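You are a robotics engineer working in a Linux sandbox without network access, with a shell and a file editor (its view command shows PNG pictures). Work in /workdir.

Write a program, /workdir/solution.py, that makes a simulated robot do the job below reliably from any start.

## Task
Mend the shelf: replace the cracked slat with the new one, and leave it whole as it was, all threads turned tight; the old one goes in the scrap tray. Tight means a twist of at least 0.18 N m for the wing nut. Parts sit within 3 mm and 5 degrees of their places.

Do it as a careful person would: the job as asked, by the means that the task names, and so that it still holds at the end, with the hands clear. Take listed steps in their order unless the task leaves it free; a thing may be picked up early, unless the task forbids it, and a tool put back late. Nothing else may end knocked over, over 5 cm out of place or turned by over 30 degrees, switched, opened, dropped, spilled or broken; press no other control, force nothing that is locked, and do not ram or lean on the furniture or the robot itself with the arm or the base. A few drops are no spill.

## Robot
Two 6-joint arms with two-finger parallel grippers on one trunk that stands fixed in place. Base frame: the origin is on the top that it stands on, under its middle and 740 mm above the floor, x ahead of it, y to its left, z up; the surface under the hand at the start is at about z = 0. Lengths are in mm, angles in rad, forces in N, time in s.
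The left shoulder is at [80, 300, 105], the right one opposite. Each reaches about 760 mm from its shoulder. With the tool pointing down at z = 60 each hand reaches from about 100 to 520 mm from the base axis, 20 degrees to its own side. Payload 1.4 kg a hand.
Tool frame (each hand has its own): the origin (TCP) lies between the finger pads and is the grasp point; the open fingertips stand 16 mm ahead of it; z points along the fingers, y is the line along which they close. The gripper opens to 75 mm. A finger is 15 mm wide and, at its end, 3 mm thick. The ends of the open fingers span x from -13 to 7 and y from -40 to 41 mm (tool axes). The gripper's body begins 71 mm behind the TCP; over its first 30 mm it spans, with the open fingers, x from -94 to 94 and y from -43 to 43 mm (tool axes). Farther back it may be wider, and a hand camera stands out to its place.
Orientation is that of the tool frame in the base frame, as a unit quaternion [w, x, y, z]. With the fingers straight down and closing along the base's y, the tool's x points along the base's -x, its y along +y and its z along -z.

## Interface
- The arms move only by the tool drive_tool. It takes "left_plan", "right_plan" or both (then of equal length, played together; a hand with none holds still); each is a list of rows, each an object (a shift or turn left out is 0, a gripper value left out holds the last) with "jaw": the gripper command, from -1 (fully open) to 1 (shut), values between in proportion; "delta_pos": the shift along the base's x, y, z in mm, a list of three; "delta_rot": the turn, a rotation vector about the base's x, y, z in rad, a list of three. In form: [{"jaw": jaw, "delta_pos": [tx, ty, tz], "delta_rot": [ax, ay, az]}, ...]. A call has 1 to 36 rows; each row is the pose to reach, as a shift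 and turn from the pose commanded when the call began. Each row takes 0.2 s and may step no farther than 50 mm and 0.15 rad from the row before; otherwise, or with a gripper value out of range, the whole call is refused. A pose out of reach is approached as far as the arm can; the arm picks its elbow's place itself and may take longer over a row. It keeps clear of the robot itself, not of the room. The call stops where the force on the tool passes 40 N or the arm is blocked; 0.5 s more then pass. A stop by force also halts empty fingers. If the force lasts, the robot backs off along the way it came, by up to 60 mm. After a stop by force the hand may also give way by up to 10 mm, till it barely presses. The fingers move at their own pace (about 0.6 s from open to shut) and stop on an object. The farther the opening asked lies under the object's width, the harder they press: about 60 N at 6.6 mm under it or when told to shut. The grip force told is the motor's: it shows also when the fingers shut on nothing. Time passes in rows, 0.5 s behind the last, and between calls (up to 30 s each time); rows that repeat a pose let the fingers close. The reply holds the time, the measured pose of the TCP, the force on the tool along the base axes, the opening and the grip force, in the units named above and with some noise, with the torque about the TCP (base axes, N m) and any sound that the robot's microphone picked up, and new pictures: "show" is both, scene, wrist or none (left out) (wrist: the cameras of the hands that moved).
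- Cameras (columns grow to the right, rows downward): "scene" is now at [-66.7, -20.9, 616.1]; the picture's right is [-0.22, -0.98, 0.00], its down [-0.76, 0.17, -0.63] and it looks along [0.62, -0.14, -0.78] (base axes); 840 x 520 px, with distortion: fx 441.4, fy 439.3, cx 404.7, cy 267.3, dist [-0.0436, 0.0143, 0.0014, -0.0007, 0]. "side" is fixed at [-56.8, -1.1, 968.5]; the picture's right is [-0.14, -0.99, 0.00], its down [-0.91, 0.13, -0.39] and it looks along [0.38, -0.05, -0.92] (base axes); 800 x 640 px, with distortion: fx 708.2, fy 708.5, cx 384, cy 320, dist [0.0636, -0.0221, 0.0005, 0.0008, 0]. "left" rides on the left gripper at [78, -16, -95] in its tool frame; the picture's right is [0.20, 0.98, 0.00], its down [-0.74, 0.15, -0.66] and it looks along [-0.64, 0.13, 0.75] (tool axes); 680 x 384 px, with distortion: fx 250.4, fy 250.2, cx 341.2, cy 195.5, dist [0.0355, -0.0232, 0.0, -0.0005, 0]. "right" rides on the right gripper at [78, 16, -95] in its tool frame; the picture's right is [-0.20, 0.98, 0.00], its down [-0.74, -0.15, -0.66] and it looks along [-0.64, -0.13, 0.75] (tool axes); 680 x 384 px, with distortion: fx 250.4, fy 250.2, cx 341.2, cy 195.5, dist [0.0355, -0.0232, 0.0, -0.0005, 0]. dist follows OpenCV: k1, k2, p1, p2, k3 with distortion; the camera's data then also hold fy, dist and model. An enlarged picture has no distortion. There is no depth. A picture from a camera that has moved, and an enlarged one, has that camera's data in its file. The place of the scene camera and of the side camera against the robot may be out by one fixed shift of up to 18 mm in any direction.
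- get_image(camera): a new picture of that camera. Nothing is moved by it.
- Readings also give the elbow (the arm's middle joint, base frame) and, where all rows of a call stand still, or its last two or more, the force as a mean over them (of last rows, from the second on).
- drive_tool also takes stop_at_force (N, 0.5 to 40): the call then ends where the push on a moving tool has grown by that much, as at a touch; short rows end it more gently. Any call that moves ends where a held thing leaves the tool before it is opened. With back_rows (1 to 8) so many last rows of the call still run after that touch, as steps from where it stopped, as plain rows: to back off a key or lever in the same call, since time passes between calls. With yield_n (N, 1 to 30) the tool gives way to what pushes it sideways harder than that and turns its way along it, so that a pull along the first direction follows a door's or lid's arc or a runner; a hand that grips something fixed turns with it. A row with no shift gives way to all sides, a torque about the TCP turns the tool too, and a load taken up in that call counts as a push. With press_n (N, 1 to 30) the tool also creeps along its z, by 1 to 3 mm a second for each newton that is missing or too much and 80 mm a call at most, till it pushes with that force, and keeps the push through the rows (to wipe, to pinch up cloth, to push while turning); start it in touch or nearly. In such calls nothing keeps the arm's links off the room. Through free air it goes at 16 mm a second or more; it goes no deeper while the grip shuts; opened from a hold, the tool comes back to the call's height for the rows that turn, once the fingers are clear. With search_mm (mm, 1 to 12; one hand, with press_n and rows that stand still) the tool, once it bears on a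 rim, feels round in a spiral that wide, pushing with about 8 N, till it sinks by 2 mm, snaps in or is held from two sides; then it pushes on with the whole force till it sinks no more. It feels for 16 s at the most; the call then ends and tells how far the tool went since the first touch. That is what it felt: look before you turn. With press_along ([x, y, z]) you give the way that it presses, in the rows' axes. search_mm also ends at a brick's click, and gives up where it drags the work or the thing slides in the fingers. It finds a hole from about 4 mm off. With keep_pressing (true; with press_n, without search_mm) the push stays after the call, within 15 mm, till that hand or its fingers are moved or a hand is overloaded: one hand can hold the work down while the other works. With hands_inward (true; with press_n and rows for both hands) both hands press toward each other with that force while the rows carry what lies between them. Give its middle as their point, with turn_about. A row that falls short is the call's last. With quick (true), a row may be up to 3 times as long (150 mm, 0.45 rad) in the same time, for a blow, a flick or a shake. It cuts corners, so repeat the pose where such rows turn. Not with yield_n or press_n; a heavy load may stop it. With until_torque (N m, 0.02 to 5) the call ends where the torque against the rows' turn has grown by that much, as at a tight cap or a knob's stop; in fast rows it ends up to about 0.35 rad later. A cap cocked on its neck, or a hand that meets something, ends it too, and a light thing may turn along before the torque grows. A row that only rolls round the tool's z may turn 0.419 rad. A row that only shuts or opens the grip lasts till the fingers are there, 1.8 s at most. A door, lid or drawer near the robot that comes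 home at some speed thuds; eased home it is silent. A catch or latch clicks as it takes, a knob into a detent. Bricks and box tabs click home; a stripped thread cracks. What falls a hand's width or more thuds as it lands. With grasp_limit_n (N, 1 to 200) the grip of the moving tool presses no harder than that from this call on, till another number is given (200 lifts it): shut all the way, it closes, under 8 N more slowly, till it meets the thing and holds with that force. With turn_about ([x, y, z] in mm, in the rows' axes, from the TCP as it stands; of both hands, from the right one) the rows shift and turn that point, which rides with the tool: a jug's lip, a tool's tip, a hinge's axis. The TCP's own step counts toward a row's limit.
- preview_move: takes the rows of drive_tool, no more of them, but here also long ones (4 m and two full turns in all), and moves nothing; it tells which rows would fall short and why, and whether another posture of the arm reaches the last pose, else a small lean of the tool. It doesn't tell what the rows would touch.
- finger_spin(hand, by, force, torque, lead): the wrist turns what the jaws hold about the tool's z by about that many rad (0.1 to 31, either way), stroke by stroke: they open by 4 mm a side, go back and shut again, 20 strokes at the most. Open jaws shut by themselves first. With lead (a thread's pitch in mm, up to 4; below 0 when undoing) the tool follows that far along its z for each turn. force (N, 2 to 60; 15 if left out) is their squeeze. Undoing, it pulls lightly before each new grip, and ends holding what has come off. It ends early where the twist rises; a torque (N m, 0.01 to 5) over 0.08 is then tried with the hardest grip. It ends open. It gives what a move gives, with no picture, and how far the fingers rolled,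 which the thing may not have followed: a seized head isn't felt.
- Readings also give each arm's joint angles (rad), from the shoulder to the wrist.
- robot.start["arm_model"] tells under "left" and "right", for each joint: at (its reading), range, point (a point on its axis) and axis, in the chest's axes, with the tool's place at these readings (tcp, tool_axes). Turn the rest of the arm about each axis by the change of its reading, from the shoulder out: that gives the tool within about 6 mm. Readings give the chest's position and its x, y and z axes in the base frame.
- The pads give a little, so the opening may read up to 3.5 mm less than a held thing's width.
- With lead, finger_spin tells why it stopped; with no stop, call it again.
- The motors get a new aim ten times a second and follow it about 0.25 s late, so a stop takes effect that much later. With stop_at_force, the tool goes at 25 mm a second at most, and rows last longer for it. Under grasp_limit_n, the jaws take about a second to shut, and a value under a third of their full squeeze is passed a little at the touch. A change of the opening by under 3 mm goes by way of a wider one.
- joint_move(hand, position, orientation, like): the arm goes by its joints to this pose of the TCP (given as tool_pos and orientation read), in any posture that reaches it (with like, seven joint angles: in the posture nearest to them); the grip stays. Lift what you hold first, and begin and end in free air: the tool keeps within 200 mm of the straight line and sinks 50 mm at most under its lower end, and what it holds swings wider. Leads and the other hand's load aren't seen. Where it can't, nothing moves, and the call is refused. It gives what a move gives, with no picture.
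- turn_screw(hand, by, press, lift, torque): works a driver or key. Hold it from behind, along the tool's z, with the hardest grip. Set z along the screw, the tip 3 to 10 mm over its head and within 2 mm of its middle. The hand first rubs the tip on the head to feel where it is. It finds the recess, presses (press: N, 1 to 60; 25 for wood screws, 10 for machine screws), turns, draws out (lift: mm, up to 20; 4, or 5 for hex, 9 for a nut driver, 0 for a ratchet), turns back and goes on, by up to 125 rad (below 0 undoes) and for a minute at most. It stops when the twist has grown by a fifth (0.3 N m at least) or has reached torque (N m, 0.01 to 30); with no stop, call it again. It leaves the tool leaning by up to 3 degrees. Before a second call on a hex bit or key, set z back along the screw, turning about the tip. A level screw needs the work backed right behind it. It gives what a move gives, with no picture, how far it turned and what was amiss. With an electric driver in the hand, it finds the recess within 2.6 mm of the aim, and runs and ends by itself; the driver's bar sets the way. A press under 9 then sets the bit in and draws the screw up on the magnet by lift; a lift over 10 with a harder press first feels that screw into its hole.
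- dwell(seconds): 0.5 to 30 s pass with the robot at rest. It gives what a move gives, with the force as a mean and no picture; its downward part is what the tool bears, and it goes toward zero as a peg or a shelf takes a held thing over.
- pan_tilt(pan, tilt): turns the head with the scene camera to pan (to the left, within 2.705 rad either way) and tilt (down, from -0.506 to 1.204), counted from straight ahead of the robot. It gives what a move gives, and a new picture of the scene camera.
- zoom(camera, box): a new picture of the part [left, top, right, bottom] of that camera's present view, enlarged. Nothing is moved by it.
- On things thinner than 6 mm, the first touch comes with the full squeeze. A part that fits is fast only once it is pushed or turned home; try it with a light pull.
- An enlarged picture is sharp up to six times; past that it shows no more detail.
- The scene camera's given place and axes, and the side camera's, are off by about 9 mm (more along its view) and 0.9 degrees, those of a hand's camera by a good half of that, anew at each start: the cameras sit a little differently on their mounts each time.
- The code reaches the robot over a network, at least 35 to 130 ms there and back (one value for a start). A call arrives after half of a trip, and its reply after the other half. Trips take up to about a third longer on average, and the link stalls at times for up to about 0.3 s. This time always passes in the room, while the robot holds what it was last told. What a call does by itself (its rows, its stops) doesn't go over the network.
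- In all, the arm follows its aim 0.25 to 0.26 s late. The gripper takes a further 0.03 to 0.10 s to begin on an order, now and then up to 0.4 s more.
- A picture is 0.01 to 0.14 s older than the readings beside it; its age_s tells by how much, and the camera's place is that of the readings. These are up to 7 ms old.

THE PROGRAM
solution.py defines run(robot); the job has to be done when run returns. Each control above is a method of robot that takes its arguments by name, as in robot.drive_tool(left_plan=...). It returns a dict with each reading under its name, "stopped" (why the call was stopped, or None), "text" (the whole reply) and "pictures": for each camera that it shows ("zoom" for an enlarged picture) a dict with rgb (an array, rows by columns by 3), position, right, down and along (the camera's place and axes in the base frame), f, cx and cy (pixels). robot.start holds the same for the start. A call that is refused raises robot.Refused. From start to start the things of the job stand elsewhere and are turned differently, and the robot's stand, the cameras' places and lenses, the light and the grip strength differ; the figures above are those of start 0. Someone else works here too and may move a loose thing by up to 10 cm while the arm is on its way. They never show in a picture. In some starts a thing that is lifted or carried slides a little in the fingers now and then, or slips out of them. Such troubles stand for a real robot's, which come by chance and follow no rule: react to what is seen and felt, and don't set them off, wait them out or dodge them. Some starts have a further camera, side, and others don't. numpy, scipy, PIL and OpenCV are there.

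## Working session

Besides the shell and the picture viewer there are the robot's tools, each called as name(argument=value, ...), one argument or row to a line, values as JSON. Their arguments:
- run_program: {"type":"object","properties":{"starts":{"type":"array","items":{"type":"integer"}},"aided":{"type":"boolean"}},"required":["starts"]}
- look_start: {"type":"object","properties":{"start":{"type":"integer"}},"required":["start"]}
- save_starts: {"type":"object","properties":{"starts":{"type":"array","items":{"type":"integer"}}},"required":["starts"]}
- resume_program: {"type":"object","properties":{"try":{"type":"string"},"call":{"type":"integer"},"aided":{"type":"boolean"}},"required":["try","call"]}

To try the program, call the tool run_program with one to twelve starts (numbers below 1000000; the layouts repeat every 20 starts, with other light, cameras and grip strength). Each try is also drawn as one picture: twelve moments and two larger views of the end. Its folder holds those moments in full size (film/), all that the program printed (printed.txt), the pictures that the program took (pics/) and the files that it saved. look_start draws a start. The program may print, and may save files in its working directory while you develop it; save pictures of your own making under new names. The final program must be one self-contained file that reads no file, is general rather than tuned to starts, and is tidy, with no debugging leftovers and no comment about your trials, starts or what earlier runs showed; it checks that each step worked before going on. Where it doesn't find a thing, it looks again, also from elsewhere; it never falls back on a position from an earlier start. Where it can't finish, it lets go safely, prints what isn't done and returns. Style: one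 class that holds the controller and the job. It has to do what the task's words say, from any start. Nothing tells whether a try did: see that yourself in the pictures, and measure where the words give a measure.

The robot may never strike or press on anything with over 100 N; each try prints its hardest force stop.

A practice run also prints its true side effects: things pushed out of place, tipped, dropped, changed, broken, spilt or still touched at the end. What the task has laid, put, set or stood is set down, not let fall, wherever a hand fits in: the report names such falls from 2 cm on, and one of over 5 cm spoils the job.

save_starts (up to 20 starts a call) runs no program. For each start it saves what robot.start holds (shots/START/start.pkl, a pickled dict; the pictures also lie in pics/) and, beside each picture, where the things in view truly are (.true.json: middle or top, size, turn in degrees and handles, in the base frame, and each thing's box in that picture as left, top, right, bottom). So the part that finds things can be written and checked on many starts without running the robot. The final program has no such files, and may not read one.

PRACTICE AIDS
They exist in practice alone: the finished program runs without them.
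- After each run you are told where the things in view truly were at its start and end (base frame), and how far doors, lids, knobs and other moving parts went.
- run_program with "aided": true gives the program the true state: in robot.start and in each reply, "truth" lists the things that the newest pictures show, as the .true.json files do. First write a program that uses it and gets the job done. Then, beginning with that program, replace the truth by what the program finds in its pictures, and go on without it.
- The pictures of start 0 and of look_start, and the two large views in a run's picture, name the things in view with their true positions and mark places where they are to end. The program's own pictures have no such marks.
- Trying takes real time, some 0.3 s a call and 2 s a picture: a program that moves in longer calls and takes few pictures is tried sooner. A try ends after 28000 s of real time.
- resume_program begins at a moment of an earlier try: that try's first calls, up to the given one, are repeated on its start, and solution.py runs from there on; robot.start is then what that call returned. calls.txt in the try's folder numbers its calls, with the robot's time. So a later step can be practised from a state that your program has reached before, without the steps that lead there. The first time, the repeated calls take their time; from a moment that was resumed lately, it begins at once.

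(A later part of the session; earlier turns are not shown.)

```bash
        strange = [point for point in strange_spots(view, self.bystanders([part]), 8) if distance_to(self.fixtures, [point]) > 0]
        attitudes = [rot_z(yaw) for yaw in np.radians(np.arange(0, 180 if part.shape is NUT else 1, 30))]
        attitudes += [rot_z(yaw) @ tumble for yaw in np.radians(np.arange(0, 360, 30)) for tumble in part.tumbles]
        for point in sorted(strange[:5], key=lambda p: norm(p - place[:3, 3])) + [self.fallen(part, place)[:3, 3]]:
            guesses = [self.fallen(part, pose(point, axes) @ pose((0, 0, -0.4 * part.size[2]))) for axes in attitudes]
            if self.choose_pose(self.hand_picture(arm, point, 3.5), part, guesses, spread((7, 7, 3), (5, 5, 12))):
                return True
        return False

    def spot(self, arm, part, place):
        """Tells whether a part shows anywhere near a place in the hand's view; notes its pose."""
        view = self.look(arm)
        return self.spot_small(arm, view, part, place) if part.small else self.spot_long(view, part, place)

    def likely_places(self, part):
        """Where to look for a part: where it last was, where the overviews show its like, then all over the table."""
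        if any(part is known for known in self.parts):
            yield from part.trail + [part.pose]
        if not part.small:
            self.withdraw()
            for view in self.overviews():
                view.pose = self.head @ view.pose
                score, guess = self.on_table(view, part, ((-30, 0), (320, 560)))
                if score > 0.3:
                    yield guess
        points = sorted(product((30, -160), (0, -170, -340, 170, 340), [0]), key=lambda point: norm(point - part.pose[:3, 3]))
        yield from map(pose, points)

    def hover_poses(self, arm, part, point, yaw):
        """Poses from which the hand's camera sees a part at a point, from three sides, clear of the fingers."""
        bearing, broadside = self.bearing(arm, point), yaw + np.pi / 2 * (part.size[0] > part.size[1])
        for heading in bearing + wrap(broadside - bearing + np.radians([0, 60, -60]), np.pi):
            options = [pose(point, rot(rot_z(bearing) @ (0, -lean, 0)) @ hand_axes(heading, 0)) @ pose((0.42 * height - 40, 0, -height))
                       for height in ((104, 75) if part.small else (170, 135, 104, 75)) for lean in np.radians([0, 10, 20, 30])]
            yield from [tool for tool in options if self.room(arm, tool) > LEAST_ROOM][:1]

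    def search(self, part, places=None):
        """Finds a part by hovering over one likely place after another."""
        tried = []
        for place in places or self.likely_places(part):
            point = np.clip(place[:3, 3], (-260, -420, RAIL_Z), (BACK_X, 420, RAIL_Z))
            if any(norm(point - other) < 30 for other in tried):
                continue
            tried.append(point)
            arm = min(self.arms, key=lambda a: norm(point - apply(self.base, a.foot)) - 60 * (a is self.working))
            for tool in self.hover_poses(arm, part, point, yaw_of(place)):
                self.engage(arm)
                self.travel(arm, tool, gap=OPEN)
                if self.spot(arm, part, place):
                    part.trail = []
                    return
        if part.small and distance_to([self.frame], [part.pose[:3, 3]]) == 0:
            part.pose = pose(np.clip(part.pose[:3, 3], (-60, -120, 0), (60, 120, 0)))
        raise Setback(f"the {part.name} is not to be found")
''')
E
cat > src/d_handle.py <<'E'

    # ------------------------------------------------------------ choosing arms, grips and places

    @staticmethod
    def aloft(part, where):
        """The pose raised so far that the part clears the studs."""
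        return raised(where, STUD_Z + (8 if part.small else 19) - underside(part, where))

    def leeway(self, arm, part, where, hand):
        """The arm's least room when it holds a part, with the hand placed so on it, at a pose and above it."""
        idle = next(other for other in self.arms if other is not arm)
        if norm(where[:2, 3] - idle.rest[:2, 3]) < 220 or norm(where[:2, 3] - apply(self.base, idle.foot)[:2]) < 220:
            return -1.0
        return min(self.room(arm, level @ hand) for level in (self.aloft(part, where), where))

    def snags(self, part, tool, gap):
        """How many points of the hand, at a pose, would be in something other than the part."""
        pieces = self.finger_bodies(tool, gap) + [body(PALM + HOUSING, tool)]
        points = np.vstack([apply(thing.pose, piece.points[::4]) for thing in pieces for piece in thing.shape])
        return (self.clearance(points, part) < -2.5).sum()

    def handiest(self, arm, part, goal, hand, least=LEAST_ROOM):
        """The cost and pose of the best way round to lay a part, held so, at a goal."""
        options = [(np.inf, goal)]
        for turn in part.turns:
            end = nudged(goal, np.r_[0, 0, 0, 0, 0, turn])
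            room = self.leeway(arm, part, end, hand)
            if room > least and self.snags(part, end @ hand, 2 * min(part.size[:2]) + SLACK) < SNAGS:
                options.append(((0.03 if part.small else 0.3) * (turn != 0) - 0.1 * room, end))
                if turn == 0:
                    break
        return min(options, key=lambda option: option[0])

    def plan_move(self, part, start, goal, arms=None, leans=LEANS):
        """The handiest arm and grip that take a part from one pose to another, or None."""
        plans = []
        for arm, hold in product(arms or self.arms, part.holds):
            for lean in leans:
                hand = hand_at(hold.point, hold.yaw, lean)
                room = self.leeway(arm, part, start, hand)
                snags = self.snags(part, start @ hand, hold.width + SLACK) if room > LEAST_ROOM else SNAGS
                cost = self.handiest(arm, part, goal, hand)[0] if snags < SNAGS else np.inf
                if cost < np.inf:
                    cost += lean + 0.05 * snags + 0.006 * norm(hold.point[:2]) + 0.03 * (arm is not self.working) - 0.2 * room
                    plans.append(SimpleNamespace(cost=cost, arm=arm, hand=hand, hold=hold))
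                    break
        return min(plans, key=lambda plan: plan.cost, default=None)

    def plan_return(self, part, start):
        """The arm and grip that take a part from a pose back to its place, or None."""
        if part.shape is NUT:
            return self.plan_move(part, start, start, [part.plan.arm], [part.plan.lean])
        return self.plan_move(part, start, part.home)

    def side_grips(self, part):
        """The arms and grips that can take a tumbled part, the fingertips down on what it lies on."""
        heading = np.arctan2(part.pose[1, 2], part.pose[0, 2])
        for hold, lean in product(part.side_holds, TIPPING_LEANS):
            point = apply(part.pose, hold.point)
            depth = (point[2] - underside(part, part.pose) - 3.5 - 2 * abs(lean)) / np.cos(lean)
            hand = inv(part.pose) @ hand_at(point, heading + hold.yaw, lean) @ pose((0, 0, depth))
            if self.snags(part, part.pose @ hand, hold.width + SLACK) < SNAGS / 2:
                for arm in self.arms:
                    if self.leeway(arm, part, part.pose, hand) > LEAST_ROOM:
                        yield SimpleNamespace(arm=arm, hand=hand, hold=hold)

    def plan_righting(self, part):
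        """The grip and the free place with which a tumbled part is stood as nearly upright as can be."""
        options = [(plan, pose(axes=hand_axes(0, lean) @ plan.hand[:3, :3].T)) for plan in self.side_grips(part) for lean in TIPPING_LEANS]
        spots = list(islice(self.free_spots(part, part.pose[:3, 3], 40), 8))
        for plan, attitude in sorted(options, key=lambda option: tilt_of(option[1]) + 0.05 * (option[0].arm is not self.working)):
            for spot in spots:
                goal = raised(spot @ attitude, -underside(part, attitude))
                if self.handiest(plan.arm, part, goal, plan.hand)[0] < np.inf:
                    return plan, berth(self.table, goal)
        raise Setback(f"the {part.name} lies where it cannot be gripped")

    def spacing(self, part, where):
        """How far a part at a pose is from the nearest other thing on the table."""
        others = [thing for thing in [self.frame] + self.parts + self.fixtures if thing is not part]
        return distance_to(others + [booking for booking in self.bookings if booking.part is not part], apply(where, part.points))

    def free_spots(self, part, near, margin=20):
        """Poses for a part on the table in front of the robot, a margin clear of everything; the nearest first."""
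        points = sorted(product(range(-290, 61, 25), range(-425, 426, 25), [0]), key=lambda point: norm(point - near))
        for point, yaw in product(points, np.radians([0] if part.small else [0, 90, 30, -30, 60, -60])):
            spot = pose(point, rot_z(yaw))
            if apply(inv(self.base) @ spot, part.points)[:, 0].min() > 50 and self.spacing(part, spot) > margin:
                yield spot

    def parking(self, part):
        """Free spots, the nearest to the shelf's front first, from which one arm can take a part back to its place."""
        for margin in ((35, 20) if part.small else (20,)):
            spots = self.free_spots(part, np.array([-200, 0, 0]), margin)
            yield from (spot for spot in spots if self.plan_return(part, spot))

    def plan_stage(self, part, place):
        """The grip for a part and where to lay it: in its place or, if that takes two moves, at a stop on the way."""
        if tumbled(part):
            return self.plan_righting(part)
        goal = self.goal_of(place)
        plan = self.plan_move(part, part.pose, goal)
        if plan:
            return plan, place
        if self.plan_move(part, part.pose, part.pose):
            for spot in self.free_spots(part, (part.pose[:3, 3] + goal[:3, 3]) / 2):
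                plan = self.plan_move(part, part.pose, spot)
                if plan and self.plan_move(part, spot, goal):
                    return plan, berth(self.table, spot)
        raise Setback(f"the {part.name} is out of reach")

    def withdraw(self, but=None):
        """Takes the arms to their places of rest beside the shelf."""
        for arm in self.arms:
            if arm is not but and norm(step_between(self.tool(arm), arm.rest)[:3]) > 50:
                self.travel(arm, arm.rest, gap=OPEN)

    def engage(self, arm):
        """Gives the shelf over to one arm."""
        self.withdraw(but=arm)
        self.working = arm
        if not arm.ready:
            self.prepare(arm)

    def prepare(self, arm):
        """Learns where a hand and its camera truly are, from its fingers and from views of the shelf."""
        side, calibrated, arm.views = np.sign(arm.foot[1]), self.calibrate_camera(arm), []
        for x, y, z, yaw in STATIONS:
            self.travel(arm, hand_at((x, y * side, z), np.radians(yaw * side), LEANS[0]), gap=OPEN)
            calibrated = calibrated or self.calibrate_camera(arm)
            if calibrated:
                arm.views += [view for view in [self.look(arm)] if view.placed]
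            if len(arm.views) == 3:
                arm.ready = True
                return
        raise Setback(f"the {arm.name} hand's camera does not show the shelf")

    # ------------------------------------------------------------ handling parts

    def grasp(self, arm, part, width):
        """Shuts the fingers on a part and notes how it lies in the hand: the pads centre it between them."""
        self.send(arm, [arm.aim] * 2, gap=0)
        if abs(self.opening(arm) + 1 - width) > 3.5:
            raise Setback(f"the fingers missed the {part.name}")
        arm.held, arm.grip, arm.width = part, inv(self.tool(arm)) @ part.pose, self.opening(arm)
        if not part.small:
            arm.grip[:3, :3] = rot_z(-wrap(yaw_of(arm.grip[:3, :3] @ DOWN), np.pi / 2)) @ arm.grip[:3, :3]
        arm.grip[1, 3] -= apply(arm.grip, (0, 0, part.size[2] / 2))[1]
        arm.first_grip, part.seated = arm.grip, False

    def let_go(self, arm):
        """Opens the fingers a little and rises clear."""
        arm.held = None
        self.send(arm, [arm.aim] * 2, gap=arm.gap or self.opening(arm) + SLACK)
        self.settle(arm, [self.eased(arm, raised(self.aimed(arm), 25))], pace=8)

    def lifts(self, arm, height):
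        """Pulls gently, and tells whether the held part rose from the shelf.  If not, the pull is taken back."""
        start, errors, doubt = self.tool(arm), arm.errors, arm.doubt
        self.ease(arm, [raised(start, height)])
        if self.tool(arm)[2, 3] > start[2, 3] + 0.37 * height:
            self.look(arm)
        if self.tool(arm)[2, 3] > start[2, 3] + 0.37 * height:
            return True
        arm.errors, arm.doubt = errors, doubt
        self.ease(arm, [start])
        return False

    def pick(self, part, plan):
        arm = plan.arm
        self.engage(arm)
        self.travel(arm, raised(part.pose @ plan.hand, 45), gap=plan.hold.width + SLACK)
        play = 1.0 if part.seated else 2.0
        if not self.locate(arm, part, spread((play, play, 0.3), (0.2, 0.2, play))):
            raise Setback(f"the {part.name} is not where it was")
        if self.room(arm, part.pose @ plan.hand) < 0 or self.snags(part, part.pose @ plan.hand, arm.gap) > 2 * SNAGS:
            raise Setback(f"the {part.name} needs another grip")
        self.reach(arm, raised(part.pose @ plan.hand, 18), 2.5)
        self.ease(arm, [part.pose @ plan.hand])
        if not self.locate(arm, part, spread((1, 1, 0.2), (0.2, 0.2, 1))):
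            raise Setback(f"the {part.name} is not where it was")
        if norm(step_between(self.tool(arm), part.pose @ plan.hand)[:3]) > 1.6:
            self.reach(arm, part.pose @ plan.hand)
        self.grasp(arm, part, plan.hold.width)
        if not self.lifts(arm, 14):
            arm.held = None
            raise Setback(f"the {part.name} sticks")

    def see_grip(self, arm):
        """Finds how the held part now lies in the hand."""
        self.locate(arm, arm.held, spread((1.0, 0.2, 0.6), (0.4, 1.2, 0.4), self.tool(arm)[:3, :3]))
        arm.grip = inv(self.tool(arm)) @ arm.held.pose

    def carrying_pose(self, arm):
        return self.aloft(arm.held, arm.held.pose) @ inv(arm.grip)

    def hoist(self, arm):
        self.send(arm, self.path(arm, [self.eased(arm, self.carrying_pose(arm))], 6))
        self.see_grip(arm)

    def carry(self, arm, goal):
        """Carries the held part to above a goal, high enough however it hangs in the fingers."""
        self.travel(arm, self.aloft(arm.held, goal) @ inv(arm.grip), self.carrying_pose(arm)[2, 3])
        self.see_grip(arm)

    @staticmethod
    def check_grip(arm):
        if norm(step_between(arm.first_grip, arm.grip)[3:]) > 0.12:
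            raise Setback(f"the {arm.held.name} has turned in the fingers")

    def jiggle(self, arm, where, size):
        """Rubs the held part round a pose, so that it slips over a rim that it rests on."""
        turn = 0 if arm.held.small else 0.008
        phases = np.linspace(0, 4 * np.pi, 25)[1:]
        steps = [size * np.sin(a / 4) ** 0.5 * np.array([np.cos(a), np.sin(a), 0, 0, 0, turn * np.sin(2.5 * a)]) for a in phases]
        aims = self.path(arm, [nudged(where, step) @ inv(arm.grip) for step in steps])
        self.send(arm, aims + self.shiver(arm, aims[-1])[3:])

    def drift(self, arm, goal):
        """The level shift and turn that would bring the held part over the goal."""
        self.see_grip(arm)
        return step_between(arm.held.pose, goal) * (1, 1, 0, 0, 0, 1)

    def lower(self, arm, goal, snug):
        """Lowers the held part to the goal; into a snug place it is steered and jiggled where it catches."""
        part, bias, sizes = arm.held, np.zeros(6), [9, 7, 5, 8, 6, 4, 6, 4, 3] if snug else []
        most, near = np.array([5, 5, 0, 0, 0, 0.03]), 3.0 if snug else 8.0
        height = part.pose[2, 3] - goal[2, 3]
        while True:
            wanted = -5 if height < near + 1 else height - 9
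            self.ease(arm, [nudged(raised(goal, wanted), bias) @ inv(arm.grip)])
            height = part.pose[2, 3] - goal[2, 3]
            if height < (near if wanted == -5 else 1.5):
                return
            if height < max(wanted + 5, near):
                bias = np.zeros(6)
            elif sizes:
                bias = np.clip(bias + 0.8 * self.drift(arm, goal), -most, most)
                self.jiggle(arm, nudged(raised(goal, height - 6), bias), sizes.pop())
                height = part.pose[2, 3] - goal[2, 3]
            else:
                raise Setback(f"the {part.name} does not go down")

    @staticmethod
    def goal_of(place):
        return levelled(place.on.pose) @ place.offset

    def goal_in_grip(self, arm, place):
        """The pose in which the held part, as it now lies in the hand, can be laid in a place."""
        if place.snug:
            self.check_grip(arm)
        cost, goal = self.handiest(arm, arm.held, self.goal_of(place), inv(arm.grip), 0.02)
        if cost == np.inf:
            raise Setback(f"the {arm.held.name} cannot reach its place in this grip")
        return goal

    def place(self, arm, place):
        """Lays the held part in a place and lets it go."""
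        part = arm.held
        self.hoist(arm)
        self.carry(arm, self.goal_in_grip(arm, place))
        if place.on is self.tray:
            if not (self.locate(arm, self.tray, spread((2, 2, 0.3), (0.2, 0.2, 1))) or self.spot(arm, self.tray, self.tray.pose)):
                raise Setback("the scrap tray is not where it was")
            self.carry(arm, self.goal_in_grip(arm, place))
        goal = self.goal_in_grip(arm, place)
        above = raised(goal, max(place.rim - goal[2, 3], 0) + 4)
        if place.snug:
            self.reach(arm, raised(above, 6) @ inv(arm.grip), np.inf)
            self.see_grip(arm)
        self.reach(arm, above @ inv(arm.grip), 1.2 if place.snug else 4.0, pace=12)
        self.lower(arm, goal, place.snug)
        self.let_go(arm)
        if not self.locate(arm, part, spread((1.5, 1.5, 0.6), (0.4, 0.4, 1.5))):
            raise Setback(f"the {part.name} does not lie as it was laid")

    def empty_hand(self):
        """Lays down what the working hand still holds, on a free spot near by, and rises clear."""
        arm, part, tried = self.working, self.working.held, []
        for spot in self.free_spots(part, part.pose[:3, 3]) if part else ():
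            if arm.held is None or len(tried) == 3:
                break
            if all(norm(spot[:3, 3] - other) > 80 for other in tried) and self.handiest(arm, part, spot, inv(arm.grip))[0] < np.inf:
                tried.append(spot[:3, 3])
                try:
                    if underside(part, part.pose) < STUD_Z and not self.lifts(arm, 12):
                        break
                    return self.place(arm, berth(self.table, spot))
                except Setback as setback:
                    print(f"While freeing the hand: {setback}.")
        if arm.held is not None:
            self.ease(arm, [raised(self.tool(arm), -max(0, self.clearance(apply(part.pose, part.points), part).min()))])
        return self.let_go(arm)

    def move(self, part, place):
        """Takes a part one stage towards a place.  If that goes wrong, it frees the hand and finds the part again."""
        plan, stage = (None, place) if self.working.held else self.plan_stage(part, place)
        try:
            if plan:
                self.pick(part, plan)
            self.place(self.working, stage)
        except Setback as setback:
            print(f"Looking again: {setback}.")
            self.empty_hand()
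            self.search(part)
            if place.on is self.tray:
                self.search(self.tray)

    def lies_in(self, part, place):
        miss = inv(self.goal_of(place)) @ part.pose
        turn = 0 if part.small else abs(wrap(yaw_of(miss), np.pi))
        level = abs(miss[2, 3]) < (2.5 if place.snug else 8) and tilt_of(miss) * max(part.size) < (3.5 if place.snug else 9)
        return level and tilt_of(miss) < 0.09 and norm(miss[:2, 3]) < place.slack and turn * max(part.size) < place.slack + 1

    def bring(self, part, place):
        for _ in range(ATTEMPTS):
            self.move(part, place)
            if self.lies_in(part, place):
                return
        raise Setback(f"the {part.name} does not get to its place")

    def is_parked(self, part):
        """Whether a part stands on the open table, ready to be taken back to its place."""
        standing = part is not self.working.held and part.pose[2, 3] < 7 and tilt_of(part.pose) < (0.25 if part.small else 0.06)
        return standing and self.spacing(part, part.pose) > 10 and self.plan_return(part, part.pose) is not None

    def set_aside(self, part):
        """Parks a part on the table, unless it is parked already; each try goes to another spot."""
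        spots = islice(self.parking(part), ATTEMPTS)
        while not self.is_parked(part):
            spot = next(spots, None)
            if spot is None:
                raise Setback(f"the {part.name} cannot be laid aside")
            self.move(part, berth(self.table, spot))
        self.bookings = [booking for booking in self.bookings if booking.part is not part]
E
python3 - <<'E'
import sys; sys.path.insert(0,'dev'); from ed import *
sub(B,'TIGHT, ATTEMPTS, LEAST_ROOM = 0.18, 6, 0.07','TIGHT, ATTEMPTS, LEAST_ROOM, SNAGS = 0.18, 8, 0.07, 10')
sub(B,'held=None, grip=None, gap=OPEN','held=None, grip=None, first_grip=None, gap=OPEN')
sub(E,'''            fit = best_fit(view, [body(NUT, guess)], others, guess[:3, 3], prior, False)
            if fit.share > nut.likely:
                nut.pose = nudged(guess, fit.step)
''','''            fit = fit_shape(view, NUT, guess, others, prior)
            if fit.share > nut.likely:
                nut.pose = fit.pose
''')
span(E,'    def grip_on_stud','    def twist','''    def grip_on_stud(self, nut, plan, way):
        """Grips a nut, by its hub or its wings, for the longest stroke that way.  Returns that stroke."""
        arm, first, wings = plan.arm, plan.middle - way * plan.span / 2, None
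        for _ in range(4):
            if wings is None or abs(wrap(yaw_of(nut.pose) - wings)) > 0.1:
                wings = yaw_of(nut.pose)
                lost, hold = min(((max((way * (wings + hold.yaw - first) + 0.1) % (2 * np.pi) - 0.1, 0), hold)
                                  for hold in HUB_HOLDS + WING_HOLDS), key=lambda option: option[0])
            elif norm(apply(self.tool(arm), (0, 0, PAD)) - nut.pose[:3, 3] - hold.point) < 3:
                break
            start = hand_at(nut.pose[:3, 3] + hold.point, first + way * lost, plan.lean)
            self.settle(arm, self.screwing(nut, self.aimed(arm), self.turn_between(arm, self.aimed(arm), start), 0) + [start])
            arm.aim = self.reading(arm)
            if not self.see_nut(arm, nut):
                raise Setback("the wing nut does not show on its stud")
        self.grasp(arm, nut, hold.width)
        return way * (plan.span - lost)

''')
span(E,'        arm, grip = plan.arm, self.plan_move','            self.ease(arm, [raised(goal, -5)','''        arm, grip = plan.arm, self.plan_return(nut, nut.pose)
        self.pick(nut, grip)
        self.hoist(arm)
        goal = pose((*nut.home[:2, 3], THREAD_Z), rot_z(plan.middle + plan.span / 2 - grip.hold.yaw))
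        for size in (4, 5, 6, 7):
            self.check_grip(arm)
            self.carry(arm, goal)
            self.check_grip(arm)
            self.reach(arm, raised(goal, 4.5) @ inv(arm.grip), 1.2)
''')
sub(F,'''        for arm in self.arms:
            arm.aim = arm.last_look = self.reading(arm)
''','''        self.fixtures = [sized_body(LEAFLET, pose((BACK_X + 105, 0, 0))), sized_body(POST, self.base)]
        for arm in self.arms:
            self.fixtures.append(sized_body(MOUNT, self.base @ pose(arm.foot * (1, 1, 0))))
            arm.aim = arm.last_look = self.reading(arm)
''')
span(F,'    def find_loose',None,'''    def find_loose(self, name, home):
        part = new_part(name, home)
        self.search(part)
        self.parts.append(part)
        return part

    def survey(self):
        """Finds all things, plans the work on the nuts, and books room on the table for the battens."""
        self.find_shelf()
        self.withdraw()
        self.find_cracked_slat()
        self.new_slat = self.find_loose("slat", self.old_slat.home[:3, 3])
        self.tray = self.find_loose("scrap tray", (0, 0, 0))
        self.slats = [self.new_slat if slat is self.old_slat else slat for slat in self.slats]
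        for nut in self.nuts:
            nut.plan = self.plan_turning(nut)
        for batten in self.battens[::-1]:
            self.bookings += [sized_body(BATTEN, spot, part=batten) for spot in islice(self.parking(batten), 1)]

    def sunk_parts(self):
        """The small parts that have fallen between the slats."""
        return [part for part in self.nuts + self.collars if (np.abs(apply(part.pose, (0, 0, 6))) < (80, 140, RAIL_Z - 4)).all()]

    def take_apart(self):
        """Takes off the nuts, collars and battens, as far as they are on, and parks them on the table."""
        for part in self.nuts + self.collars + self.battens:
            if all(part is not sunk for sunk in self.sunk_parts()):
                if part.shape is NUT:
                    self.unscrew(part, part.plan)
                self.set_aside(part)

    def scrap_old_slat(self):
        place = berth(self.tray, pose((0, 0, TRAY_Z)), rim=self.tray.size[2] + 6, slack=45)
        if not self.lies_in(self.old_slat, place):
            self.bring(self.old_slat, place)

    def fish_out(self):
        """Takes out one slat after another until what has fallen between them can be picked up."""
        for part in self.sunk_parts():
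            places = [part.pose]
            while not self.is_parked(part):
                try:
                    self.search(part, places if any(slat.seated for slat in self.slats) else None)
                    self.set_aside(part)
                except Setback:
                    seated = [slat for slat in self.slats if slat.seated]
                    if not seated:
                        raise
                    slat = min(seated, key=lambda s: norm(s.pose[:3, 3] - part.pose[:3, 3]))
                    self.set_aside(slat)
                    places = [part.pose, slat.home]

    def seat(self, part, rim):
        if not part.seated:
            self.bring(part, berth(self.frame, part.home, rim, slack=2.8))
            part.pose, part.seated = part.home, True

    def put_in_slats(self):
        for slat in self.slats:
            self.seat(slat, RAIL_Z)

    def put_back_battens_and_collars(self):
        for part in self.battens[::-1] + self.collars[::-1]:
            self.seat(part, STUD_Z)

    def fasten(self, nut):
        """Screws a nut on tight; whenever that goes wrong, it is taken off and laid aside for a new start."""
        for _ in range(ATTEMPTS):
            self.set_aside(nut)
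            try:
                self.start_nut(nut, nut.plan)
                return self.tighten(nut, nut.plan)
            except Setback as setback:
                print(f"Starting again: {setback}.")
                self.empty_hand()
                self.search(nut)
                self.unscrew(nut, nut.plan)
        raise Setback("a wing nut does not go on")

    def fasten_nuts(self):
        for nut in self.nuts[::-1]:
            self.fasten(nut)

    def mend(self):
        """Does the steps in turn.  If a part falls between the slats, the shelf is opened again to get it out."""
        steps = [("finding the things", self.survey),
                 ("taking off the wing nuts, collars and battens", self.take_apart),
                 ("laying the cracked slat in the scrap tray", self.scrap_old_slat),
                 ("picking up what fell into the frame", self.fish_out),
                 ("putting in the new slat", self.put_in_slats),
                 ("putting back the battens and collars", self.put_back_battens_and_collars),
                 ("tightening the wing nuts", self.fasten_nuts),
                 ("taking the hands clear", self.withdraw)]
        done, reopenings = 0, 3
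        while done < len(steps):
            try:
                steps[done][1]()
                done += 1
            except (Setback, self.robot.Refused) as reason:
                if not (self.sunk_parts() and reopenings):
                    print(f"Stopped: {reason}.  Not done: {'; '.join(name for name, _ in steps[done:])}.")
                    return self.stand_down()
                print(f"Opening the shelf: {reason}.")
                done, reopenings = 1, reopenings - 1
        return print("The shelf is mended.")

    def stand_down(self):
        try:
            self.empty_hand()
            self.withdraw()
        except (Setback, self.robot.Refused) as reason:
            print(f"The hands are not clear: {reason}.")


def run(robot):
    ShelfMender(robot).mend()
''')
sub('/workdir/dev/dbg.py',"'draw_tight', 'bring_over')","'draw_tight', 'carry')")
sub('/workdir/dev/dbg.py',"'empty_hand', 'relay')","'empty_hand', 'plan_righting', 'fish_out')")
E
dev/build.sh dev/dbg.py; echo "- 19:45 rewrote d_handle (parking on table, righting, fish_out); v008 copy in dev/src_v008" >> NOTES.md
```

```text
(no output)
```

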